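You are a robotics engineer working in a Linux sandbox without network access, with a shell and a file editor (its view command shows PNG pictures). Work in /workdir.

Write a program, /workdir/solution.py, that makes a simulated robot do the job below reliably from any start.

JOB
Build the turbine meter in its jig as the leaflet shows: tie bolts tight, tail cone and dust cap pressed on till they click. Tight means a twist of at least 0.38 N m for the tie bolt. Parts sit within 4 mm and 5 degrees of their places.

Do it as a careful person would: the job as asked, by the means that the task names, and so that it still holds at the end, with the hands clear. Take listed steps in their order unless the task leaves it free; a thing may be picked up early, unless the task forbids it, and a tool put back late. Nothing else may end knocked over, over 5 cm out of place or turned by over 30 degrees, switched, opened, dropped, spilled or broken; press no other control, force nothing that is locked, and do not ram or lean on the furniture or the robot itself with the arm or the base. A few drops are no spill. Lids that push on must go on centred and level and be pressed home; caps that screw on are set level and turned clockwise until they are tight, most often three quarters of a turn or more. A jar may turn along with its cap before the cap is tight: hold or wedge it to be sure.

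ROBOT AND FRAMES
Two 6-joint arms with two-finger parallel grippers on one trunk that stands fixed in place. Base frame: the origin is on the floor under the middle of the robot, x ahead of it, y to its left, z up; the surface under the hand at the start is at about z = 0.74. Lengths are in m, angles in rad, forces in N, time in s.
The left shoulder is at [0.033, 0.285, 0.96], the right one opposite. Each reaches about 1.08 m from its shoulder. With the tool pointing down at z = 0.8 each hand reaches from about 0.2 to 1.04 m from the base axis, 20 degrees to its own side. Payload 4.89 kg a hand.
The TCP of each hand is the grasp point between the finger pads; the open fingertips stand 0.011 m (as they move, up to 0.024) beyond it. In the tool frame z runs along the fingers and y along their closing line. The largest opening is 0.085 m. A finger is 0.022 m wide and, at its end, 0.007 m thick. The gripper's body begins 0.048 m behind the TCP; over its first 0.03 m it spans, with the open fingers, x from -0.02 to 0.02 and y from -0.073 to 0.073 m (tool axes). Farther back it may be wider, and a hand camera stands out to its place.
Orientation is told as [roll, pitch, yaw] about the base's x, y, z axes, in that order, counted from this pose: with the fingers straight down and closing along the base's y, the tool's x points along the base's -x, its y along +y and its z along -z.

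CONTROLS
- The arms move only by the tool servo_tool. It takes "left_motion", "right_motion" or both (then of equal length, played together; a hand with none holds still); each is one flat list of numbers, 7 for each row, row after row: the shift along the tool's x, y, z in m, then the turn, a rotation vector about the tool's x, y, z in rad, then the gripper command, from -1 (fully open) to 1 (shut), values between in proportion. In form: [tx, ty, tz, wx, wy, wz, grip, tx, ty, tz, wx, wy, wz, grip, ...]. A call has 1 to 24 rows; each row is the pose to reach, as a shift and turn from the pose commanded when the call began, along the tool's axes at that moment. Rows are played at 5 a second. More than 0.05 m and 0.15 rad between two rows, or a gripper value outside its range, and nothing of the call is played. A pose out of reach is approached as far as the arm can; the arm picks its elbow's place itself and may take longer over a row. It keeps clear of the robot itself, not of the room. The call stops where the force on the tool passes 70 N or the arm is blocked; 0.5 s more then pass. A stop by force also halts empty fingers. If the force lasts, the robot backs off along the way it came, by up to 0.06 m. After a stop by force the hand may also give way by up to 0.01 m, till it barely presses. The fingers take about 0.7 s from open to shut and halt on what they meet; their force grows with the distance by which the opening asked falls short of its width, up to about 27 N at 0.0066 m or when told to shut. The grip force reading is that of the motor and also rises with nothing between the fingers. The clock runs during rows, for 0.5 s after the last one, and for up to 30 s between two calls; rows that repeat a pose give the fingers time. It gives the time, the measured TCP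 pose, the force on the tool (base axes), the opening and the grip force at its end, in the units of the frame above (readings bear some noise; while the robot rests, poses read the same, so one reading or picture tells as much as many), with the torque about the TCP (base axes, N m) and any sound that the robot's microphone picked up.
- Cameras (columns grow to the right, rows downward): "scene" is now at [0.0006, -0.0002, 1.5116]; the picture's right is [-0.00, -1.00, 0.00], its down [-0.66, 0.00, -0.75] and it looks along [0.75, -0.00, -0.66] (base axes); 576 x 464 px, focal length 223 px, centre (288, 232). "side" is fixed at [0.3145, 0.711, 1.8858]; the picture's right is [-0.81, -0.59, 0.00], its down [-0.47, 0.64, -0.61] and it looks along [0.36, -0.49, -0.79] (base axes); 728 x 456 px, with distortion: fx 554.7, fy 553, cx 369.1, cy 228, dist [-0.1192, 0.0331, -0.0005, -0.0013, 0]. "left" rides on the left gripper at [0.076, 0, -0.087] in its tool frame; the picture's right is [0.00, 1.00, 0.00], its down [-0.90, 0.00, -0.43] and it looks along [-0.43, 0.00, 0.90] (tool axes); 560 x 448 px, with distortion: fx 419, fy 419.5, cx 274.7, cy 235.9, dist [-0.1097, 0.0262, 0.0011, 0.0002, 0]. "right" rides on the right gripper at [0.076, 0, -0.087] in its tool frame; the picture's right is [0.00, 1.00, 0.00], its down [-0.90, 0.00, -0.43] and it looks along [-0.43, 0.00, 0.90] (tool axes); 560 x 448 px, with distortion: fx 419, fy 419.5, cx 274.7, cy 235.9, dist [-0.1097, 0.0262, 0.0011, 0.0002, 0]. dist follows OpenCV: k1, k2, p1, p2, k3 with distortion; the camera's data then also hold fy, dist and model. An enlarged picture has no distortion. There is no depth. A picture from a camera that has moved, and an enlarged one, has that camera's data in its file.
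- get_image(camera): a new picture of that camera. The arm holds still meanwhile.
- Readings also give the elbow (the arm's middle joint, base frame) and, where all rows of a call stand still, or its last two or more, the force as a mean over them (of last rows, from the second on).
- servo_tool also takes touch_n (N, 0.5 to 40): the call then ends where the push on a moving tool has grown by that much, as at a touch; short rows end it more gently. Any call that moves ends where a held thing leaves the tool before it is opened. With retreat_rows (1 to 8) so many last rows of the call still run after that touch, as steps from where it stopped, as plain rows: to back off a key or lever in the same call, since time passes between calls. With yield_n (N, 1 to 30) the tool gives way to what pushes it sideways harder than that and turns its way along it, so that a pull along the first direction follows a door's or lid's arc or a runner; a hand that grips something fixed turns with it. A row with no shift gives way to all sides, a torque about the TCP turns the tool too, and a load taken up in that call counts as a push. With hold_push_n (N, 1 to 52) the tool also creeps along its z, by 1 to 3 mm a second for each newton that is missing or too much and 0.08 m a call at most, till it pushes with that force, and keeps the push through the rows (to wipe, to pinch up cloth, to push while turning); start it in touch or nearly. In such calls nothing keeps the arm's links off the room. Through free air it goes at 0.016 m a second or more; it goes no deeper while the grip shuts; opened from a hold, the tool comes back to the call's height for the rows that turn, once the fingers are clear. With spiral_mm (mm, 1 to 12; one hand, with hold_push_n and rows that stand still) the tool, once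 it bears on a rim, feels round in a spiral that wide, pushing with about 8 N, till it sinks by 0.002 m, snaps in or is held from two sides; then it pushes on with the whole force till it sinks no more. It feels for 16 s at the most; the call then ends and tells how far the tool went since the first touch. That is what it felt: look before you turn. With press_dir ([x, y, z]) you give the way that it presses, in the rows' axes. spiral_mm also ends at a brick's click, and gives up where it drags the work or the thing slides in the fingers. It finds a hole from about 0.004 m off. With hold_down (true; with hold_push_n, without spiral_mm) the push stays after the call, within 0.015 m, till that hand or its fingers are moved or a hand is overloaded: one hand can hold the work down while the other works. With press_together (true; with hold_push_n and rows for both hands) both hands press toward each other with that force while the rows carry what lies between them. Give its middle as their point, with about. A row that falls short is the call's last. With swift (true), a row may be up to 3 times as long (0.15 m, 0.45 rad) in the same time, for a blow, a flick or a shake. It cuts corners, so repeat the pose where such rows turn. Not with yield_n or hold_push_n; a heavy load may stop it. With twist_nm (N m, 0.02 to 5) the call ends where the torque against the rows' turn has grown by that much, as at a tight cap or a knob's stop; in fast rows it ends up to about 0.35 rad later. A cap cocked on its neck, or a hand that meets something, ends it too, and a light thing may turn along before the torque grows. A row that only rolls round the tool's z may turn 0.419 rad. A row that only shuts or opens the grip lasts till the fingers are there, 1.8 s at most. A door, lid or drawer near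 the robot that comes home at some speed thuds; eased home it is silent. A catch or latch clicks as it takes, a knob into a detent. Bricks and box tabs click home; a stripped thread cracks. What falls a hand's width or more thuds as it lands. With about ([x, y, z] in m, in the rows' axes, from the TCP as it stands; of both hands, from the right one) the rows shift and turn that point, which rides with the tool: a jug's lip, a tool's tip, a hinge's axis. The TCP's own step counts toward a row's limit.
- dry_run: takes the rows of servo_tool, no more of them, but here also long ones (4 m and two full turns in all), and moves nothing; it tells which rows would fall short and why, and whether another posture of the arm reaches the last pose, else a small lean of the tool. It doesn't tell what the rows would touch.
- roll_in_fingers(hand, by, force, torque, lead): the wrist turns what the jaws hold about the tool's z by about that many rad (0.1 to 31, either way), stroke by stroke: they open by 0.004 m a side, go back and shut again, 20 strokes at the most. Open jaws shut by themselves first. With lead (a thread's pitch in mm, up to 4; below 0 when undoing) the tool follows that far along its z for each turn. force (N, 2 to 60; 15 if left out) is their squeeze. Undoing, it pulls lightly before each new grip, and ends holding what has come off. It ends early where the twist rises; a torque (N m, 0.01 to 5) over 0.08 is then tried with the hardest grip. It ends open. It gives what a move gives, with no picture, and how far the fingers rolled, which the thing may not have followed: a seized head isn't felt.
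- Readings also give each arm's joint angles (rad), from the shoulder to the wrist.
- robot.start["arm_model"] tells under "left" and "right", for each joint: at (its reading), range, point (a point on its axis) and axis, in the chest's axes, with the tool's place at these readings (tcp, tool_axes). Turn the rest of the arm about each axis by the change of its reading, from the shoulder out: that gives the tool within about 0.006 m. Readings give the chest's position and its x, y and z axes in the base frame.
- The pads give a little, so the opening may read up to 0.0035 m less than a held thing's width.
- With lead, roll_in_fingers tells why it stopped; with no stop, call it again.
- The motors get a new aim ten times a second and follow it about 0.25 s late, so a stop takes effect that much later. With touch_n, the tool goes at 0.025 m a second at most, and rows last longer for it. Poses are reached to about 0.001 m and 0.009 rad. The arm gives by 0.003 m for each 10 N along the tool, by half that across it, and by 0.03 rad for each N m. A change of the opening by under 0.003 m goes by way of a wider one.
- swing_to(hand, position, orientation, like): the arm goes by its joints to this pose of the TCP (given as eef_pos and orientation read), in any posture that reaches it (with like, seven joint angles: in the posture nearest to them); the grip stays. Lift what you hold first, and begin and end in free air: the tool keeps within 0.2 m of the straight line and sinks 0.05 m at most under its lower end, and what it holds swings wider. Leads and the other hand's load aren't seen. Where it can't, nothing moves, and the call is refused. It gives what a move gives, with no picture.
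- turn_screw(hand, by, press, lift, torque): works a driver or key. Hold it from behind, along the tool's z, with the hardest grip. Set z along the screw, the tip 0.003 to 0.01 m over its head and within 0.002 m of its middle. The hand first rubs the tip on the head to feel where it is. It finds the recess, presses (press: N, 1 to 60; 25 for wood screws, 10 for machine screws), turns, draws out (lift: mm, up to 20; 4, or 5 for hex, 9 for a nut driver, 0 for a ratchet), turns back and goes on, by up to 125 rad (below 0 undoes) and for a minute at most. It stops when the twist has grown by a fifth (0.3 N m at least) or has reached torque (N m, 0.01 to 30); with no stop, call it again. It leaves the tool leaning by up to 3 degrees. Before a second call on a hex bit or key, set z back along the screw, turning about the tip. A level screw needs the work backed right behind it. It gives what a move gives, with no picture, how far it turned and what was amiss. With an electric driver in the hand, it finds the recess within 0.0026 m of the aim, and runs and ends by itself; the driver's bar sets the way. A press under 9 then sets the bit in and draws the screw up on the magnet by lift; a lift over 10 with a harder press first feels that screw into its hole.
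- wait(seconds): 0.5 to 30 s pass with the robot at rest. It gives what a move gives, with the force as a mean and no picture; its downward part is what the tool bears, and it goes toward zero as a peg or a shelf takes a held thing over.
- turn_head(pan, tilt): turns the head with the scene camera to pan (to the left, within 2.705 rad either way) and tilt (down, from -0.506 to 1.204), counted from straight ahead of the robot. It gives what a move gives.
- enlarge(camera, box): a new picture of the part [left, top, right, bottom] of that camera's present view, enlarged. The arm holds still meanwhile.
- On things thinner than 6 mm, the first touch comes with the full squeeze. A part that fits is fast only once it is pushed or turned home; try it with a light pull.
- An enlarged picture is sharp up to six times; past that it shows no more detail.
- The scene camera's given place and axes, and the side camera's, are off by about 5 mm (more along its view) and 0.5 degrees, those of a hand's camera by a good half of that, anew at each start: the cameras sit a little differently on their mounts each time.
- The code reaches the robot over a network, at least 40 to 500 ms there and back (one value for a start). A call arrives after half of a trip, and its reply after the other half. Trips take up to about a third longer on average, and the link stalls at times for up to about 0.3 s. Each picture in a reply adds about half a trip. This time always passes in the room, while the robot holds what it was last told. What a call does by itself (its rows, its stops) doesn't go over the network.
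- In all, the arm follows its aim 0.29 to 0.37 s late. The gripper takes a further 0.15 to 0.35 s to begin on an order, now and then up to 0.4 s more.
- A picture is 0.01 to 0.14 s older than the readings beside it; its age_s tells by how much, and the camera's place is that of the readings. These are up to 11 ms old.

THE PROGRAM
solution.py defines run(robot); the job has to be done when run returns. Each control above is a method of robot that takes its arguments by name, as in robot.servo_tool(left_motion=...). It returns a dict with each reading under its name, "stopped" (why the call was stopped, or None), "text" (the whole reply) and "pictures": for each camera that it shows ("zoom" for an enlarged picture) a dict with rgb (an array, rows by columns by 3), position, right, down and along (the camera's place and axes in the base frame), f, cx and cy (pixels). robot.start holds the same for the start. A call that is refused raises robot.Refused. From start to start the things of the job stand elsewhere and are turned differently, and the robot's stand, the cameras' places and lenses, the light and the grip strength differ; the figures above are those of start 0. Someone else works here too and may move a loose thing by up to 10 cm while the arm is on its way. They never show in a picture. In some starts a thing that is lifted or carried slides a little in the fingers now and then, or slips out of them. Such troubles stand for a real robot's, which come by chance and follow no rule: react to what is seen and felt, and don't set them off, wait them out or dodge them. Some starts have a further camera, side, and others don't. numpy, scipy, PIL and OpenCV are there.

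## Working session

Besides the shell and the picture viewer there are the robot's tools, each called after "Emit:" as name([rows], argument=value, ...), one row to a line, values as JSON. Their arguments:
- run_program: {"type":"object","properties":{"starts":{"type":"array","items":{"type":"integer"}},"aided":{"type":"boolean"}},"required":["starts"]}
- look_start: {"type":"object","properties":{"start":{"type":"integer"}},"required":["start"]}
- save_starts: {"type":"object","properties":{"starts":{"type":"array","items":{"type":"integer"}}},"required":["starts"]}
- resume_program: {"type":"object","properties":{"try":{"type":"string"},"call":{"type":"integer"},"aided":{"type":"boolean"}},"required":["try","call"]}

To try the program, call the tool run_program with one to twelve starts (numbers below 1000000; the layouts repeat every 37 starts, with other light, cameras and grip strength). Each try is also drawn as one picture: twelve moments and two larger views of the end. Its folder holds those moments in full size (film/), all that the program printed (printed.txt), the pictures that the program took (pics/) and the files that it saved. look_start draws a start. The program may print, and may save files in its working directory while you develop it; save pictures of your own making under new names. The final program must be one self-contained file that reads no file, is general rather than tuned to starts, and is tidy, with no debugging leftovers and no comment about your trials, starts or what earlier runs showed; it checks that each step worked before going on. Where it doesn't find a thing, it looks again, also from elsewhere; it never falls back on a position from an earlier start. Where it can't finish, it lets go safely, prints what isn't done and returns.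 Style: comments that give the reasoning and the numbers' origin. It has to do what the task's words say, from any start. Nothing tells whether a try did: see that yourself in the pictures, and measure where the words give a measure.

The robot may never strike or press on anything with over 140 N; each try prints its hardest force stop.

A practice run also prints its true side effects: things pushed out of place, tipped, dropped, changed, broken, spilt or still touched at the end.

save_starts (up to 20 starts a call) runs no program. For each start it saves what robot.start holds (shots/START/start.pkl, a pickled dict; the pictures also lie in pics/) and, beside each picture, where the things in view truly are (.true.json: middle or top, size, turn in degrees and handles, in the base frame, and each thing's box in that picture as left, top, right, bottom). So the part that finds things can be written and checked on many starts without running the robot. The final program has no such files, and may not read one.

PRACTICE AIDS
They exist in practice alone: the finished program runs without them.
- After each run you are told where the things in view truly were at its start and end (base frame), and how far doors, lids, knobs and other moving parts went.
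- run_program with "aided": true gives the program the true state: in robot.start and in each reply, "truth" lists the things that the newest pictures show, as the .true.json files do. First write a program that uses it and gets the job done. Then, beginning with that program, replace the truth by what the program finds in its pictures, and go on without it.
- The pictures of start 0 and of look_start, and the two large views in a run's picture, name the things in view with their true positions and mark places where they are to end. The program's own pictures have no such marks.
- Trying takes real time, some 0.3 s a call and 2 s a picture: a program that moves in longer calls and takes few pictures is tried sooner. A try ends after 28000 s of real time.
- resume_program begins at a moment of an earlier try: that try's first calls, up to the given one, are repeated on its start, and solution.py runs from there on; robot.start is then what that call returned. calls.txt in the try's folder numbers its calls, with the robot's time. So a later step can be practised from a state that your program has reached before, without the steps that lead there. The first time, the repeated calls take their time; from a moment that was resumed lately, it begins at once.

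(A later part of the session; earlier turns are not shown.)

```bash
cd /workdir; wc -l src/*.py; cat dev/build.sh; cat src/a_head.py src/b_shapes.py
```

```text
   122 src/a_head.py
   220 src/b_shapes.py
   258 src/c_vision.py
   225 src/d_hand.py
   121 src/e_board.py
   336 src/e_parts.py
   381 src/f_bench.py
   261 src/g_hands.py
   251 src/h_key.py
    91 src/i_job.py
  2266 total
#!/bin/bash
# build.sh [tail.py]: the clean program goes to dev/sol.py; solution.py gets it plus a development tail
cd /workdir; cat src/*.py > dev/sol.py; cat dev/sol.py $@ > solution.py
"""Builds the turbine meter in its jig, in the order of the leaflet.

The head camera finds the board, the hand cameras find the parts on it. Each
part is measured by fitting the edges of its model to an enlarged picture three
times: where it lies, how it sits in the fingers, and where it has come to rest
on the stack. The last fit checks the step and gives the aim of the next one.

Lengths are in m and angles in rad, except in the tables of shapes (mm). A pose
is a 4 x 4 matrix. A part's frame has its origin in the middle of its foot and z
up along its axis.
"""
import collections
import functools
import itertools

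import cv2
import numpy as np
from scipy.optimize import least_squares
from scipy.spatial.transform import Rotation

MM = 1e-3
DEG = np.pi / 180
UP = np.array([0.0, 0.0, 1.0])
TOOL_DOWN = np.diag([-1.0, 1.0, -1.0])  # the tool's axes at orientation [0, 0, 0]


class Stuck(Exception):
    """The job can't go on."""


class Trouble(Exception):
    """An attempt did not work; the text says what was seen or felt."""


class Awkward(Trouble):
    """The part is at hand, but can't go to its place as it lies or is held."""


# --------------------------------------------------------------------------
# Poses
# --------------------------------------------------------------------------

def turn(vector):
    return cv2.Rodrigues(np.asarray(vector, float))[0]


def turn_vector(matrix):
    return Rotation.from_matrix(matrix[:3, :3]).as_rotvec()


def about_z(angle):
    return turn([0, 0, angle])


def pose(place=(0, 0, 0), axes=np.eye(3)):
    out = np.eye(4)
    out[:3, :3], out[:3, 3] = axes, place
    return out


def inverse(frame):
    return pose(-frame[:3, :3].T @ frame[:3, 3], frame[:3, :3].T)


def carry(frame, points):
    """Points given in the frame, in the axes that the frame is given in."""
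    return np.asarray(points, float) @ frame[:3, :3].T + frame[:3, 3]


def shifted(frame, shift):
    return pose(frame[:3, 3] + shift, frame[:3, :3])


def spun(frame, angle):
    """The frame, turned about its own z."""
    return frame @ pose(axes=about_z(angle))


def unit(vectors):
    vectors = np.asarray(vectors, float)
    return vectors / (np.linalg.norm(vectors, axis=-1, keepdims=True) + 1e-12)


def swing(start, end):
    """The smallest rotation that takes one direction to another."""
    axis = np.cross(start, end)
    angle = np.arctan2(np.linalg.norm(axis), np.dot(start, end))
    return turn(angle * unit(axis + [1e-9, 0, 0]))


def angle_between(first, second):
    return np.linalg.norm(turn_vector(inverse(first) @ second))


def lean_of(frame):
    return np.arccos(np.clip(frame[2, 2], -1, 1))


def yaw_of(frame):
    """The turn about the vertical that is left once the lean is taken out."""
    level = swing(frame[:3, 2], UP) @ frame[:3, :3]
    return np.arctan2(level[1, 0], level[0, 0])


def turns(frame, period=None):
    """The poses in which a shape of this period looks the same; a choice of them if it is round."""
    return [spun(frame, angle) for angle in np.arange(0, 2 * np.pi - 0.01, period or 15 * DEG)]


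def wrap(angle, period=2 * np.pi):
    return (angle + period / 2) % period - period / 2


def apart(first, second):
    """The level distance between two poses."""
    return np.linalg.norm(first[:2, 3] - second[:2, 3])


def best_of(trials):
    """Of tuples that begin with a merit, the one with the highest."""
    return max(trials, key=lambda trial: trial[0])


# --------------------------------------------------------------------------
# Shapes. All sizes were measured in calibrated pictures from several sides.
# --------------------------------------------------------------------------

class Piece:
    """A solid of revolution.

    outline: the corners (r, z) of its section, anticlockwise, in mm.
    rings: the circles (r, z) that show as edges in a picture.
    """
    CELL = 0.2  # mm; the grid in which the section is looked up

    def __init__(self, outline, rings, place=(0, 0, 0), axes=np.eye(3), clear=False):
        self.frame = pose(np.array(place) * MM, axes)
        self.clear = clear
        corners = np.array(outline, float)
        self.size = corners.max(0) * MM
        # The section is shrunk by a cell, so that an edge doesn't hide itself.
        cells = np.round(corners / self.CELL).astype(np.int32) + [0, 2]
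        section = np.zeros(cells.max(0)[::-1] + 3, np.uint8)
        self.section = cv2.erode(cv2.fillPoly(section, [cells], 1), np.ones((3, 3)))
        self.rings = self.dotted(rings)
        # Any other corner shows only where one of its two faces is turned away.
        faces = unit((np.roll(corners, -1, 0) - corners)[:, ::-1] * [1, -1])
        self.folds = self.dotted([(*corner, *faces[k - 1], *faces[k])
                                  for k, corner in enumerate(outline)
                                  if corner not in rings and corner[0] > corners[:, 0].min()], 7)
        # Outward faces give the contour: (r, z, the normal's r and z) every 1.5 mm.
        skin = []
        for start, end in zip(corners, np.roll(corners, -1, 0)):
            run = end - start
            count = int(np.linalg.norm(run) / 1.5) if run[1] > 0 else 0
            skin += [(*(start + run * (k + 0.5) / count) * MM, *unit([run[1], -run[0]]))
                     for k in range(count)]
        self.skin = np.array(skin).reshape(-1, 4)
        # The surface as points 3 mm apart, to keep the hands clear of it.
        a, r, z = np.array([(angle, *spot) for start, end in zip(corners, np.roll(corners, -1, 0))
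                            for spot in np.linspace(start, end, 1 + int(np.hypot(*end - start) / 3), False)
                            for angle in np.linspace(0, 2 * np.pi, 1 + int(2 * spot[0]), False)]).T
        self.cloud = carry(self.frame, np.c_[r * np.cos(a), r * np.sin(a), z] * MM)

    @staticmethod
    def dotted(circles, columns=3):
        """Rows (angle, r, z, ...) for a point every 2 mm or so round each circle."""
        return np.array([(angle, r * MM, z * MM, *rest) for r, z, *rest in circles
                         for angle in np.linspace(0, 2 * np.pi, max(36, int(3 * r)), False)]
                        ).reshape(-1, columns)

    def edges(self, eye):
        """Points on the rings and on the contour as seen from eye, and their tangents."""
        eye = carry(inverse(self.frame), eye)
        a, r, z, out, up, next_out, next_up = self.folds.T
        level, rise = eye[0] * np.cos(a) + eye[1] * np.sin(a) - r, eye[2] - z
        folded = (out * level + up * rise) * (next_out * level + next_up * rise) < 0
        a, r, z = np.vstack([self.rings, self.folds[folded, :3]]).T
        points = [np.c_[r * np.cos(a), r * np.sin(a), z]]
        tangents = [np.c_[-np.sin(a), np.cos(a), 0 * a]]
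        r, z, out, up = self.skin.T
        # On the contour the normal is square to the line of sight.
        cosine = (r * out - (eye[2] - z) * up) / (out * np.hypot(*eye[:2]) + 1e-9)
        seen = abs(cosine) < 0.97
        r, z, out, up = self.skin[seen].T
        for sign in (-1, 1):
            a = np.arctan2(eye[1], eye[0]) + sign * np.arccos(cosine[seen])
            points.append(np.c_[r * np.cos(a), r * np.sin(a), z])
            tangents.append(np.c_[-up * np.cos(a), -up * np.sin(a), out])
        return carry(self.frame, np.vstack(points)), np.vstack(tangents) @ self.frame[:3, :3].T

    def holds(self, points):
        local = carry(inverse(self.frame), points) / (self.CELL * MM)
        rows, columns = self.section.shape
        row = np.clip(local[..., 2] + 2.5, 0, rows - 1).astype(int)
        column = np.minimum(np.hypot(local[..., 0], local[..., 1]) + 0.5, columns - 1)
        return self.section[row, column.astype(int)] > 0


class Shape:
    """A round core, and pieces and straight edges (mm) that stand out from it.

    hull: pieces that take up room but have no edges to go by.
    period: the turn after which the shape looks the same; None if it is round.
    blur: how far (mm) its edges may show from where they are modelled.
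    """
    # Steps along a line of sight: fine ones over a part's own size, then on past a bolt's height.
    SIGHT = np.cumsum(np.r_[np.linspace(0.7, 3, 36), [5] * 22]) * MM

    def __init__(self, core, extras=(), lines=(), period=None, hull=(), blur=0.25):
        self.core, self.extras, self.period = list(core), list(extras), period
        self.body, self.blur = self.core + list(hull), blur * MM
        self.cloud = np.vstack([piece.cloud for piece in self.body + self.extras])
        self.radius = max(piece.size[0] for piece in self.body)
        self.height = self.cloud[:, 2].max()
        self.middle = UP * self.height / 2
        self.span = np.hypot(*self.cloud[:, :2].T).max()
        self.extent = np.linalg.norm(self.cloud - self.middle, axis=1).max()
        self.lines = np.array([(start + (end - start) * (k + 0.5) / count, unit(end - start))
                               for start, end in np.reshape(lines, (-1, 2, 3)) * MM
                               for count in [1 + int(np.linalg.norm(end - start) / (2 * MM))]
                               for k in range(count)]).reshape(-1, 2, 3)

    def edges(self, eye, whole=True):
        """The edge points that an eye (in the shape's frame) sees, and their tangents.

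        whole: with all that stands out from the core, whose turn must then be known.
        """
        whole = whole or not self.core
        found = [piece.edges(eye) for piece in self.core + self.extras * whole]
        found += [(self.lines[:, 0], self.lines[:, 1])] * whole
        points, tangents = (np.vstack(each) for each in zip(*found))
        seen = ~self.hides(points, eye, whole, steps=36)
        return points[seen], tangents[seen]

    def hides(self, points, eye, whole=True, steps=None):
        sight = points[:, None] + unit(eye - points)[:, None] * self.SIGHT[:steps, None]
        hidden = np.zeros(len(points), bool)
        for piece in self.body + self.extras * whole:
            if not piece.clear:
                hidden |= piece.holds(sight).any(1)
        return hidden


def tube(inner, outer, low, high):
    return [(inner, low), (outer, low), (outer, high), (inner, high)]


def spigot(z):
    """The chamfered steel collar, 10 mm high, that centres the next part."""
    top = [(19, z + 8.8), (17.8, z + 10), (17, z + 10), (16.3, z + 9.3)]
    return Piece([(16.3, z), (19, z)] + top, top + [(19, z)])


def lugs(thickness, mouth, bore, depth):
    """The three bolt lugs of a flange, and their straight upper edges."""
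    pieces, lines = [], []
    for angle in LUG_ANGLES:
        axes = about_z(angle)
        hole = [(mouth, thickness), (bore, thickness - depth)]
        pieces.append(Piece([(bore, 0), (11, 0), (11, thickness)] + hole,
                            [(11, thickness)] + hole, axes @ [BOLT_CIRCLE / MM, 0, 0]))
        # Only the outer half of the rim is an edge.
        around, radius, _ = pieces[-1].rings.T
        pieces[-1].rings = pieces[-1].rings[(radius < 10 * MM) | (np.cos(around - angle) > 0)]
        lines += [[axes @ (x, y, thickness) for x in (28, 43)] for y in (-11, 11)]
    return dict(extras=pieces, lines=lines, period=2 * np.pi / 3)


def hexagon(corner):
    return np.array([about_z(angle) @ [corner, 0, 0] for angle in np.arange(7) * 60 * DEG])


def bent_hexagon(long, short, bend, corner):
    """The hex key, standing on its long arm, with the short one along x."""
    tilts = np.r_[0, 0, 30, 60, 90, 90] * DEG
    path = np.c_[bend - bend * np.cos(tilts), 0 * tilts, long - bend + bend * np.sin(tilts)]
    path[0, 2], path[-1, 0] = 0, short
    rings = [spot + hexagon(corner) @ turn([0, tilt, 0]).T for spot, tilt in zip(path, tilts)]
    lines = [(a[k], b[k]) for a, b in zip(rings, rings[1:]) for k in range(6)]
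    lines += [ring[k:k + 2] for ring in (rings[0], rings[-1]) for k in range(6)]
    rods = [Piece(tube(0, 0.87 * corner, 0, np.linalg.norm(b - a)), [], a, swing(UP, unit(b - a)))
            for a, b in zip(path, path[1:])]
    return Shape([], lines=lines, period=2 * np.pi, hull=rods, blur=0.45)


def hexagon_end(corner, length):
    """The key's tip. Its end face is dotted densely, since that alone fixes it lengthwise."""
    ring = hexagon(corner)
    dots = np.vstack([np.linspace(a, b, 7, False) for a, b in zip(ring, ring[1:])] + [ring[:1]])
    lines = [(spot, spot + length * UP) for spot in ring[:6]] + list(zip(dots, dots[1:]))
    return Shape([], lines=lines, period=2 * np.pi,
                 hull=[Piece(tube(0, 0.87 * corner, 0, length), [])])


BOLT_CIRCLE = 43 * MM
LUG_ANGLES = np.array([0, 120, -120]) * DEG
ALONG_X = turn([0, np.pi / 2, 0])

BASE = Shape([Piece(tube(16.3, 29, 0, 14), [(29, 14)]), spigot(14)], **lugs(14, 7, 3.9, 3))
GASKET = Shape([Piece(tube(20, 25, 0, 4), [(20, 4), (25, 3.8), (25, 0.3)])])
SPOOL = Shape([Piece(tube(16.3, 25, 0, 29.7), [(25, 29.7), (25, 0)]), spigot(30)])
STRAIGHTENER = Shape([Piece(tube(0, 15.8, 0.6, 29.6),
                            [(15.8, 29.6), (14.4, 30), (8, 30), (7, 30)])])
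CARRIER = Shape([Piece(tube(16.3, 25, 0, 13.8), [(25, 13.8), (25, 0)]), spigot(14),
                 Piece([(0, 16), (6, 16), (6, 25.5), (2.5, 25.5), (2.5, 63), (1.5, 64), (0, 64)],
                       [(6, 25.5)])])
BEARING = Shape([Piece([(2.7, 0), (8, 0), (8, 7.7), (3.8, 8), (2.7, 6.9)],
                       [(8, 7.7), (6.6, 8), (4.8, 8), (3.8, 8), (2.7, 6.9), (8, 0)])])
ROTOR = Shape([Piece([(2.7, 0), (8, 0), (8, 14), (3.8, 14), (2.7, 12.9)],
                     [(8, 14), (3.8, 14), (2.7, 12.9)])],
              hull=[Piece(tube(7, 15, 0.5, 13), [])])  # the blades
CONE = Shape([Piece([(0, 0), (8, 0), (8, 11.5), (6.2, 15), (2, 18), (0, 18)], [(8, 0), (8, 7.5)])])
HOUSING = Shape([Piece(tube(16.3, 29, 0, 9.5), [(29, 9.5), (16.3, 9.5), (25, 9.5)]),
                 Piece(tube(16.3, 25, 9.5, 49.3), [(25, 49.3)], clear=True), spigot(50)])
COLLAR = Shape([Piece(tube(25.6, 29.5, 0, 14), [(29.5, 14), (25.6, 14)])],
               [Piece([(0, 0), (5, 0), (5, 11), (5.9, 11), (5.9, 20), (4.9, 21), (0, 21)], [(5.9, 11)],
                      (29.5, 0, 7), ALONG_X)], period=2 * np.pi)
FLANGE = Shape([Piece(tube(16.3, 29, 0, 12), [(29, 12)]),
                Piece([(16.3, 12), (20, 12), (20, 34.8), (18.8, 36), (16.3, 36)],
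                      [(20, 34.8), (18.8, 36), (16.3, 36), (20, 12)])], **lugs(12, 5.2, 4.2, 1))
CAP = Shape([Piece([(20.3, 0), (22.9, 0), (22.9, 13.4), (0, 13.4), (0, 11.4), (20.3, 11.4)],
                   [(22.9, 13.4), (22.9, 0), (20.3, 0)])])
# An M8 thread looks 7.1 to 7.7 mm thick, depending on the angle of view.
BOLT = Shape([Piece([(0, 0), (2.8, 0), (3.75, 1), (3.75, 130), (6.5, 130), (6.5, 137.3),
                     (5.8, 138), (0, 138)], [(6.5, 130), (6.5, 137.3)])], blur=0.45)
BOLT_HEAD = Shape([Piece([(0, 0), (6.5, 0), (6.5, 7.3), (5.8, 8), (3.8, 8), (0, 6)],
                         [(6.5, 0), (3.8, 8)])])
KEY = bent_hexagon(91, 32.5, 10, 3.4)

# The rods, each with its lower end.
RODS = {BOLT: Shape([Piece([(0, 0), (2.8, 0), (3.75, 1), (3.75, 12), (0, 12)], [(3.4, 0.3)])],
                    blur=0.45),
        KEY: hexagon_end(3.4, 12)}
SNAPS = CONE, CAP
REVERSIBLE = GASKET, STRAIGHTENER, BEARING, ROTOR, COLLAR  # the same either way up

JIG_PINS = Shape([], hull=[Piece(tube(0, 3.2, 0, 12), [], about_z(angle) @ [43, y, 0])
                           for angle in LUG_ANGLES for y in (-14.5, 14.5)])
PEG = Shape([Piece(tube(0, 22, 0, 9), []), Piece(tube(0, 18.5, 9, 15), [(18.5, 15)])])
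SLEEVE = Shape([Piece(tube(4.3, 7.9, 0, 55), [(7.9, 55), (4.3, 55)])])
RAIL = Shape([], hull=[Piece(tube(0, 5, 0, 55), [], (-27.5, 0, 5), ALONG_X)])
```

```bash
cd /workdir; cat src/c_vision.py src/d_hand.py
```

```text
# --------------------------------------------------------------------------
# Fitting shapes to pictures
# --------------------------------------------------------------------------

class View:
    """An undistorted picture with its camera's pose (x right, y down, z ahead)."""
    DIRECTIONS = 12  # edges are sorted by direction in steps of 15 degrees

    def __init__(self, picture, camera=None, tool=None, opening=None):
        self.rgb, self.f = picture["rgb"], picture["f"]
        self.centre = np.array([picture["cx"], picture["cy"]]) - 0.5
        if "dist" in picture:
            lens = np.diag([self.f, picture.get("fy", self.f), 1.0])
            ideal = np.diag([self.f, self.f, 1.0])
            lens[:2, 2] = ideal[:2, 2] = self.centre
            self.rgb = cv2.undistort(self.rgb, lens, np.array(picture["dist"]), None, ideal)
        self.camera = given_camera(picture) if camera is None else camera
        self.tool, self.opening = tool, opening
        self.hands = [] if tool is None else [(tool, finger_boxes(opening))]
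        self.image = cv2.GaussianBlur(self.rgb.astype(np.float32), (0, 0), 0.8)
        # A root evens out contrast, so that black parts show their edges too.
        self.image = 16 * np.sqrt(self.image + 4)
        self.size = np.array(self.rgb.shape[1::-1])
        self.screens = []  # things that may hide what is fitted
        self.unexplained = np.ones(self.rgb.shape[:2], np.float32)
        self._maps = {}

    @property
    def eye(self):
        return self.camera[:3, 3]

    def project(self, points):
        local = (np.asarray(points) - self.eye) @ self.camera[:3, :3]
        return self.f * local[..., :2] / np.maximum(local[..., 2:], 1e-3) + self.centre

    def rays(self, pixels):
        flat = (np.asarray(pixels, float) - self.centre) / self.f
        return np.concatenate([flat, np.ones_like(flat[..., :1])], -1) @ self.camera[:3, :3].T

    def on_plane(self, pixels, point, normal):
        rays = self.rays(pixels)
        return self.eye + rays * ((point - self.eye) @ normal) / (rays @ normal)[..., None]

    def scale(self, point):
        """Pixels to the metre at this point."""
        return self.f / max((point - self.eye) @ self.camera[:3, 2], 0.02)

    def shows(self, points, border=4):
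        """Whether points lie in the picture and not behind a hand."""
        pixels = self.project(points)
        inside = ((pixels > border) & (pixels < self.size - 1 - border)).all(-1)
        for tool, boxes in self.hands:
            eye = carry(inverse(tool), self.eye)
            ray = carry(inverse(tool), points) - eye + 1e-9
            for low, high in boxes:
                enter, leave = (low - 0.5 * MM - eye) / ray, (high + 0.5 * MM - eye) / ray
                first = np.minimum(enter, leave).max(-1)
                inside &= (first > np.maximum(enter, leave).min(-1)) | (first > 1)
        return inside

    def outline(self, shape, frame, whole=True, border=4):
        """The shape's visible edge points: in the room, as pixels, and their normals there."""
        points, tangents = shape.edges(carry(inverse(frame), self.eye), whole)
        points, tangents = carry(frame, points), tangents @ frame[:3, :3].T
        seen = self.shows(points, border)
        for screen in self.screens:
            local = inverse(screen.frame)
            seen &= ~screen.shape.hides(carry(local, points), carry(local, self.eye))
        points, pixels = points[seen], self.project(points[seen])
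        along = unit(self.project(points + 0.1 * MM * tangents[seen]) - pixels)
        return points, pixels, along[:, ::-1] * [1, -1]

    def nearest_edges(self, pixels, normals, reach):
        """How far along each normal the likeliest edge lies, and whether there is one."""
        steps = np.arange(-np.ceil(reach) - 1.5, np.ceil(reach) + 1.6, 0.5)
        lines = []
        for aside in (-1.5, 0, 1.5):
            spots = (pixels + aside * normals[:, ::-1] * [1, -1])[:, None]
            spots = (spots + steps[:, None] * normals[:, None]).astype(np.float32)
            lines.append(cv2.remap(self.image, spots, None, cv2.INTER_LINEAR,
                                   borderMode=cv2.BORDER_REPLICATE))
        mean = sum(lines) / 3
        across = np.linalg.norm(mean[:, 2:] - mean[:, :-2], axis=-1)
        along = np.linalg.norm(lines[2] - lines[0], axis=-1)[:, 2:-2] / 3
        before, here, after, steps = across[:, :-2], across[:, 1:-1], across[:, 2:], steps[2:-2]
        # An edge is a peak above the grain that runs within 25 degrees of the model's.
        peak = (here >= before) & (here > after) & (here > 2) & (along < 0.47 * here)
        merit = peak * np.sqrt(here) * np.exp(-(steps / reach) ** 2 * 1.5)
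        best = np.arange(len(pixels)), merit.argmax(1)
        bend = np.minimum(before[best] - 2 * here[best] + after[best], -1e-6)
        offsets = steps[best[1]] + np.clip(0.25 * (before[best] - after[best]) / bend, -0.5, 0.5)
        return offsets, merit[best] > 0

    def tint(self, pixels):
        """The logarithms of red and of blue against green; shade leaves them alone."""
        colours = np.log(cv2.remap(self.rgb, pixels.astype(np.float32), None, cv2.INTER_LINEAR) + 8.0)
        return colours[..., [0, 2]] - colours[..., [1]]

    def explain(self, cloud):
        """Takes the edges of a known thing out of later searches."""
        pixels = np.round(self.project(cloud[self.shows(cloud)])).astype(int)
        if len(pixels):
            dots = np.ones_like(self.unexplained)
            dots[pixels[:, 1], pixels[:, 0]] = 0
            width = 1 + 2 * int(3 * MM * self.scale(cloud.mean(0)))
            self.unexplained *= cv2.erode(dots, np.ones((width, width)))
            self._maps = {}

    def edge_maps(self, shrink):
        """For each direction, how much each pixel of the shrunk picture is an edge of it."""
        if shrink not in self._maps:
            small, wanted = (cv2.resize(each, None, fx=1 / shrink, fy=1 / shrink,
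                                        interpolation=cv2.INTER_AREA)
                             for each in (self.image, self.unexplained))
            dx, dy = (cv2.Sobel(small, -1, *order) / 8 for order in ((1, 0), (0, 1)))
            xx, xy, yy = (dx * dx).sum(-1), (dx * dy).sum(-1), (dy * dy).sum(-1)
            power = xx + yy + 1e-6
            # Shading makes a broad slope; an edge stands out from the slope round it.
            ridge = np.maximum(np.sqrt(power) - 0.85 * cv2.blur(np.sqrt(power), (5, 5)), 0)
            strength = wanted * ridge ** 2 / (ridge ** 2 + 0.8)
            maps = []
            for angle in np.arange(self.DIRECTIONS) * np.pi / self.DIRECTIONS:
                c, s = np.cos(angle), np.sin(angle)
                share = (c * c * xx + 2 * c * s * xy + s * s * yy) / power
                maps.append(cv2.GaussianBlur((strength * share ** 6).astype(np.float32),
                                             (0, 0), 0.8))
            self._maps[shrink] = maps
        return self._maps[shrink]

    def slide(self, shape, frame, doubt, whole=True, grain=0.6 * MM, normal=UP):
        """Slides the shape by up to doubt in the plane of normal. Gives the best match and pose."""
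        middle = carry(frame, shape.middle)
        shrink = max(1, int(round(grain * self.scale(middle))))
        maps = self.edge_maps(shrink)
        # What lies outside the picture counts as not matched, or any scrap would do.
        _, pixels, normals = self.outline(shape, frame, whole, border=-np.inf)
        if len(pixels) < 12:
            return 0.0, frame
        every = 1 + len(pixels) // 250
        cells = np.round((pixels[::every] + 0.5) / shrink - 0.5).astype(int)
        kinds = np.arctan2(normals[::every, 1], normals[::every, 0]) / np.pi * self.DIRECTIONS
        reach = int(doubt * self.scale(middle) / shrink)
        steps = np.arange(-reach, reach + 1) * shrink
        spots = self.project(middle) + np.stack(np.meshgrid(steps, steps), -1)
        shifts = self.on_plane(spots, middle, normal) - middle
        # A straight edge matches anywhere along itself, so a slight slope favours the middle.
        # It steepens beyond doubt, which a glancing view of the plane soon reaches.
        far = (shifts ** 2).sum(-1) / doubt ** 2
        total = (-len(cells) * (0.01 * far + np.maximum(far - 2, 0))).astype(np.float32)
        for (u, v), kind in zip(cells, np.round(kinds).astype(int) % self.DIRECTIONS):
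            left, top = max(u - reach, 0), max(v - reach, 0)
            patch = maps[kind][top:max(v + reach + 1, 0), left:max(u + reach + 1, 0)]
            left, top = left - u + reach, top - v + reach
            total[top:top + patch.shape[0], left:left + patch.shape[1]] += patch
        _, match, _, (column, row) = cv2.minMaxLoc(total)
        return match / len(cells), shifted(frame, shifts[row, column])


def given_camera(picture):
    axes = np.column_stack([picture[name] for name in ("right", "down", "along")])
    return pose(picture["position"], Rotation.from_matrix(axes).as_matrix())


def edge_equations(view, shape, frame, pivot, reach, whole=True):
    """Linear equations for a shift and a turn about pivot that puts the outline on its edges.

    Gives the rows, their right sides in pixels, and for each outline point whether an
    edge lies within reach of it.
    """
    points, pixels, normals = view.outline(shape, frame, whole)
    if len(points) == 0:
        return np.zeros((0, 6)), np.zeros(0), np.zeros(0, bool)
    near = reach * view.scale(points.mean(0))
    reach = max(near, 1.5)
    offsets, found = view.nearest_edges(pixels, normals, reach)
    depth = (points - view.eye) @ view.camera[:3, 2]
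    away = -((pixels - view.centre) * normals).sum(1) / view.f
    pull = np.c_[normals, away] @ view.camera[:3, :3].T * (view.f / depth)[:, None]
    weights = found / np.sqrt(1 + (offsets / (0.3 * reach)) ** 2)
    rows = np.c_[pull, np.cross(points - pivot, pull)] * weights[:, None]
    return rows, offsets * weights, found & (abs(offsets) < max(near, 0.8))


def nudged(frame, step, pivot):
    """The frame after a shift and a turn about pivot."""
    rotation = turn(step[3:])
    return pose(pivot + step[:3] + rotation @ (frame[:3, 3] - pivot), rotation @ frame[:3, :3])


FREE = (20 * MM, 20 * MM, 20 * MM, 0.5, 0.5, 0.5)
STANDING = (20 * MM, 20 * MM, 0.01 * MM, 1e-4, 1e-4, 0.5)
COARSE_TO_FINE = np.array([1.2, 0.9, 0.7, 0.5, 0.4, 0.3, 0.3, 0.25]) * MM


def refine(views, shape, frame, slack=FREE, axes=np.eye(3), whole=True, reaches=COARSE_TO_FINE):
    """Fits the pose to the edges. Gives the share of the outline that is matched, and the pose.

    slack: how far the pose may be from the first guess, along and about the given axes.
    """
    # Neighbouring edge points err together, so each counts as good to about 2 pixels.
    spring = 2 * np.kron(np.eye(2), axes.T) / np.array(slack)[:, None]
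    moved = np.zeros(6)
    for reach in np.maximum(reaches, shape.blur):
        pivot = carry(frame, shape.middle)
        rows, sides, matched = zip(*[edge_equations(view, shape, frame, pivot, reach, whole)
                                     for view in views])
        step = np.linalg.lstsq(np.vstack([*rows, spring]),
                               np.concatenate([*sides, -spring @ moved]), rcond=None)[0]
        frame, moved = nudged(frame, step, pivot), moved + step
    return min(each.mean() if len(each) >= 20 else 0.0 for each in matched), frame


def evidence(views, shape, frame):
    """How many more points of the outline the pictures bear out than not."""
    matched = [edge_equations(view, shape, frame, frame[:3, 3], 0.5 * MM)[2] for view in views]
    return (2 * np.concatenate(matched) - 1).sum()


def best_yaw(view, shape, frame, span, doubt=1.5 * MM, normal=UP):
    """Turns the shape about its axis, within span, to where its extras match best."""
    return best_of(view.slide(shape, spun(frame, angle), doubt, normal=normal)
                   for angle in np.arange(-span / 2, span / 2 + 1e-6, 3 * DEG))


def sighted(views, shape, frame, doubt, grain):
    """Slides the shape in two views, and puts it where their lines of sight cross."""
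    matches, found = zip(*[view.slide(shape, frame, doubt, False, grain, view.camera[:3, 2])
                           for view in views])
    rays = [unit(carry(each, shape.middle) - view.eye) for each, view in zip(found, views)]
    across = [np.eye(3) - np.outer(ray, ray) for ray in rays]
    point = np.linalg.solve(sum(across), sum(each @ view.eye for each, view in zip(across, views)))
    gap = np.linalg.norm(across[0] @ (point - views[0].eye))
    return np.mean(matches) - gap / 0.03, shifted(frame, point - carry(frame, shape.middle))


def rectify(view, shape, frame, doubt):
    """Shifts the view's camera till it shows the shape at this pose. Says whether it could."""
    axes = view.camera[:3, :3]
    seen = view.slide(shape, frame, doubt, grain=0.3 * MM, normal=axes[:, 2])[1]
    match, seen = refine([view], shape, seen, [doubt] * 2 + [1e-5] * 4, axes)
    note("rectify", "mark", match, axes.T @ (seen - frame)[:3, 3] / MM, view=view, shape=shape, fit=seen)
    if match > 0.3:
        view.camera = shifted(view.camera, (frame - seen)[:3, 3])
    return match > 0.3


def attitudes(shape):
    """Axes that sample the ways in which the shape may lie, 6 mm apart at its core's far ends."""
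    step = min(6 * MM / np.hypot(shape.radius, shape.height / 2), 20 * DEG)
    if shape in RODS:
        leans = np.array([70, 80, 90, 100, 110] + [-80, -90, -100] * (shape is KEY)) * DEG
    else:
        leans = np.linspace(0, np.pi, 1 + 2 * round(np.pi / 2 / step))
        leans = leans[leans < (91 if shape in REVERSIBLE else 181) * DEG]
    return [about_z(yaw) @ turn([lean, 0, 0]) for lean in leans
            for yaw in np.linspace(0, 2 * np.pi, 1 + int(2 * np.pi * abs(np.sin(lean)) / step), False)]


# --------------------------------------------------------------------------
# The arms
# --------------------------------------------------------------------------

OPEN = 85 * MM
# The hand camera as drawn: it looks 25.5 degrees inward from beside the fingers.
CAMERA_MOUNT = pose((0.076, 0, -0.087), turn([0, -25.47 * DEG, 0]) @ about_z(np.pi / 2))


def tip_reach(opening):
    """How far the fingertips stand beyond the TCP: they swing on links of 55 mm."""
    return np.sqrt((55 * MM) ** 2 - (opening / 2 - 6.5 * MM) ** 2) - 30.7 * MM


def finger_boxes(opening):
    """Pad, finger and linkage of either side as boxes (low and high corner) in the tool's frame."""
    boxes = []
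    for half_width, inner, outer, back, front in ((11, 0, 7, 38, 0), (7.5, 7, 14, 38, 6),
                                                  (18, 0, 33, 100, 38)):
        for side in (-1, 1):
            corners = np.array([(-half_width, inner, -back), (half_width, outer, -front)]) * MM
            corners = (corners + [0, opening / 2, tip_reach(opening)]) * [1, side, 1]
            boxes.append((corners.min(0), corners.max(0)))
    return boxes


# Palm, wrist, camera with its bracket, and the box opposite it, as seen by the other hand.
BODY_BOXES = np.array([[(-20, -45, -100), (20, 45, -48)], [(-45, -45, -300), (45, 45, -100)],
                       [(38, -16, -126), (100, 16, -81)], [(-56, -19, -121), (-35, 19, -83)]]) * MM


@functools.cache
def hand_boxes(opening):
    knuckles = 63 * MM + opening / 8  # they span 73 mm a side when open, and hardly fold in
    return np.concatenate([finger_boxes(opening), BODY_BOXES,
                           [[(-14 * MM, -knuckles, -0.1), (14 * MM, knuckles, -0.04)]]])


def clearance(tool, opening, cloud, least=0.012):
    """The least distance between the hand and a cloud of points, if under least."""
    x, y, z = tool[:3, :3].T @ (cloud - tool[:3, 3]).T
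    for low, high in hand_boxes(opening):
        near = np.flatnonzero(z < high[2] + least)
        near = near[(y[near] > low[1] - least) & (y[near] < high[1] + least)]
        local = np.c_[x[near], y[near], z[near]]
        gaps = np.maximum(np.maximum(low - local, local - high), 0)
        least = np.sqrt((gaps * gaps).sum(1).min(initial=least ** 2))
    return least


def tool_axes(yaw, pitch=0.0):
    """Fingers down, turned by yaw, then tipped by pitch away from the camera's side."""
    return about_z(yaw) @ turn([0, -pitch, 0]) @ TOOL_DOWN


class Arm:
    # From robot.start["arm_model"]: upper arm plus forearm, the wrist's offsets to the side
    # and ahead, and from the wrist to the TCP.
    LENGTH, SIDEWAYS, AHEAD, HAND = 0.817, 0.134, 0.100, 0.242
    SPARE = 6 * MM  # keeps the elbow bent by 0.24 rad
    ROLL = 2.8  # the last joint turns 3.05 rad either way
    TILT = 63 * DEG  # any flatter, and the wrist would come down to the bench

    def __init__(self, robot, side):
        self.robot, self.side = robot, side
        self.inward = 1 if side == "right" else -1
        self.shoulder = np.array([0.06, -0.42 * self.inward, 0.96])
        # Parked, the hand is over the gap between the robot and the bench.
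        self.park = pose((0.45, -0.40 * self.inward, 1.15), TOOL_DOWN)
        self.mount, self.lens = CAMERA_MOUNT, robot.start["pictures"][side]
        self.reply = robot.start
        self.aim = self.tool  # the pose last commanded, which rows are counted from
        self.asked = OPEN
        self.clicks = 0  # how many the microphone has picked up

    def read(self, name):
        return np.array(self.reply[f"{self.side}_{name}"])

    @property
    def tool(self):
        axes = Rotation.from_euler("xyz", self.read("orientation")).as_matrix()
        return pose(self.read("eef_pos"), axes @ TOOL_DOWN)

    @property
    def opening(self):
        return float(self.read("grip_width"))

    @property
    def force(self):
        return self.read("wrist_force")

    def holds(self, width):
        """Whether the fingers are shut on something this wide. The pads give by up to 3.5 mm."""
        return self.asked == 0 and -4.5 * MM < self.opening - width < 1.5 * MM

    # ---- reach

    def heading(self, point):
        return np.arctan2(*(point - self.shoulder)[1::-1])

    def posture(self, tool):
        """The reach that is left at this pose, and the last joint's angle."""
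        wrist = tool[:3, 3] - self.HAND * tool[:3, 2] - self.shoulder
        distance = np.hypot(*wrist[:2])
        if distance < 0.27:  # the hand would meet its own shoulder
            return -1.0, 0.0
        heading = np.arctan2(wrist[1], wrist[0]) - self.inward * np.arcsin(self.SIDEWAYS / distance)
        across = np.array([-np.sin(heading), np.cos(heading), 0])
        x, y, z = tool[:3, 2]
        ahead = unit([-z * across[1], z * across[0], x * across[1] - y * across[0]])  # z cross across
        joint = wrist - self.AHEAD * ahead - self.inward * self.SIDEWAYS * across
        roll = np.arctan2(-tool[:3, 1] @ ahead, -tool[:3, 0] @ ahead)
        return min(self.LENGTH - self.SPARE - np.linalg.norm(joint), (distance - 0.27) / 4), roll

    def strain(self, tool, lift):
        """What it costs to work at this pose and to come and go by lift; infinite if out of reach."""
        (spare, roll), (spare_above, _) = self.posture(tool), self.posture(shifted(tool, lift))
        spare = min(spare, spare_above)
        if spare < 0 or abs(roll) > self.ROLL or -tool[2, 2] < np.cos(self.TILT):
            return np.inf
        return (roll / 3) ** 2 + (1 - min(spare / 0.025, 1)) ** 2

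    def leaned(self, tool, pivot=None, most=50 * DEG):
        """The pose, with the fingers tipped outward about pivot just as far as reach demands."""
        pivot = tool[:3, 3] if pivot is None else pivot
        axis = about_z(self.heading(pivot)) @ [0, -1, 0]
        for angle in np.arange(0, most, 1 * DEG):
            trial = nudged(tool, np.r_[0, 0, 0, angle * axis], pivot)
            if self.posture(trial)[0] >= 0:
                return trial
        return None

    # ---- moving

    def line(self, start, goal, step, angle):
        """Poses from start to goal. The wrist turns the way that its range allows."""
        ends = []
        for tool in (start, goal):
            upright = tool[:3, :3] @ TOOL_DOWN
            yaw, middle = yaw_of(upright), self.heading(tool[:3, 3]) + self.posture(tool)[1]
            ends.append(np.r_[tool[:3, 3], turn_vector(swing(UP, upright[:, 2]))[:2],
                              middle + wrap(yaw - middle)])
        change = ends[1] - ends[0]
        count = 1 + int(max(np.linalg.norm(change[:3]) / step, np.linalg.norm(change[3:]) / angle))
        return [pose(x[:3], turn([*x[3:5], 0]) @ tool_axes(x[5]))
                for x in np.linspace(*ends, count + 1)[1:]]

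    def play(self, poses, opening=None, **options):
        """Runs through the poses. Gives why the robot stopped, or None."""
        self.asked = self.asked if opening is None else float(np.clip(opening, 0, OPEN))
        for first in range(0, len(poses), 24):
            chunk, rows = poses[first:first + 24], []
            for tool in chunk:
                step = inverse(self.aim) @ tool
                rows += [*step[:3, 3], *turn_vector(step), 1 - 2 * self.asked / OPEN]
            self.take(self.robot.servo_tool(**{self.side + "_motion": [float(x) for x in rows]},
                                            **options), chunk[-1])
            if self.reply["stopped"]:
                return self.reply["stopped"]
        return None

    def take(self, reply, goal=None):
        """Notes a reply. The robot resets its commanded pose wherever it falls short."""
        self.reply = reply
        self.clicks += any(line.startswith("heard") and ("snap" in line or "click" in line)
                           for line in reply["text"].splitlines())
        miss = np.eye(4) if goal is None else inverse(goal) @ self.tool
        # Play in the joints accounts for up to 3 mm and 0.015 rad.
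        arrived = np.linalg.norm(miss[:3, 3]) < 3.5 * MM and np.linalg.norm(turn_vector(miss)) < 0.02
        self.aim = goal if goal is not None and arrived and not reply["stopped"] else self.tool

    def move(self, goal, opening=None, step=0.03, angle=0.12, **options):
        """Goes straight to goal; the repeated row lets the arm come to rest."""
        return self.play(self.line(self.aim, goal, step, angle) + [goal], opening, **options)

    def steer(self, goal, point=(0, 0, 0), **options):
        """Like move, but counted from where this point of the hand truly is.

        A turn of under 0.008 rad is the wrist's play, and would only swing to the other side.
        """
        true = self.tool
        axes = (self.aim if angle_between(self.aim, true) < 0.008 else true)[:3, :3]
        self.aim = pose(carry(true, point) - axes @ point, axes)
        return self.move(goal, **options)

    def press(self, poses, force, **options):
        """Like play, while the tool presses straight down with this force."""
        down = [float(x) for x in -self.aim[2, :3]]
        return self.play(poses, hold_push_n=force, press_dir=down, **options)

    def grip(self, opening):
        self.play([self.aim], opening)

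    def rest(self, seconds=0.5):
        self.take(self.robot.wait(seconds=seconds), self.aim)

    # ---- looking

    def viewing(self, point, axes, distance):
        """The pose with these axes from which the camera looks straight at point."""
        return pose(point - axes @ carry(CAMERA_MOUNT, [0, 0, distance]), axes)

    def look(self, point=None, size=None, box=(0, 0, 560, 448)):
        """An enlarged picture: of box, or of a patch of this size around point."""
        if point is not None:
            lens = self.lens
            local = carry(inverse(self.tool @ self.mount), point)
            local[2] = max(local[2], 0.05)
            pixel = cv2.projectPoints(local, np.zeros(3), np.zeros(3), np.eye(3),
                                      np.array(lens["dist"], float))[0].ravel()
            whole = np.array(lens["rgb"].shape[1::-1])
            # Six times is the most that adds detail.
            half = whole / 2 * np.clip(size * lens["f"] / local[2] / whole[1], 1 / 6, 1)
            middle = np.clip(pixel * lens["f"] + [lens["cx"], lens["cy"]], half, whole - half)
            box = (*(middle - half), *(middle + half))
        picture = self.robot.enlarge(camera=self.side, box=[float(x) for x in box])
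        picture = picture["pictures"]["zoom"]
        # The TCP's reading has the truer place. The picture's own axes are a second
        # reading of the orientation, so the two are averaged.
        tool = self.tool
        second = (given_camera(picture) @ inverse(CAMERA_MOUNT))[:3, :3]
        tool = pose(tool[:3, 3], turn(turn_vector(second @ tool[:3, :3].T) / 2) @ tool[:3, :3])
        return View(picture, tool @ self.mount, tool, self.opening)
```

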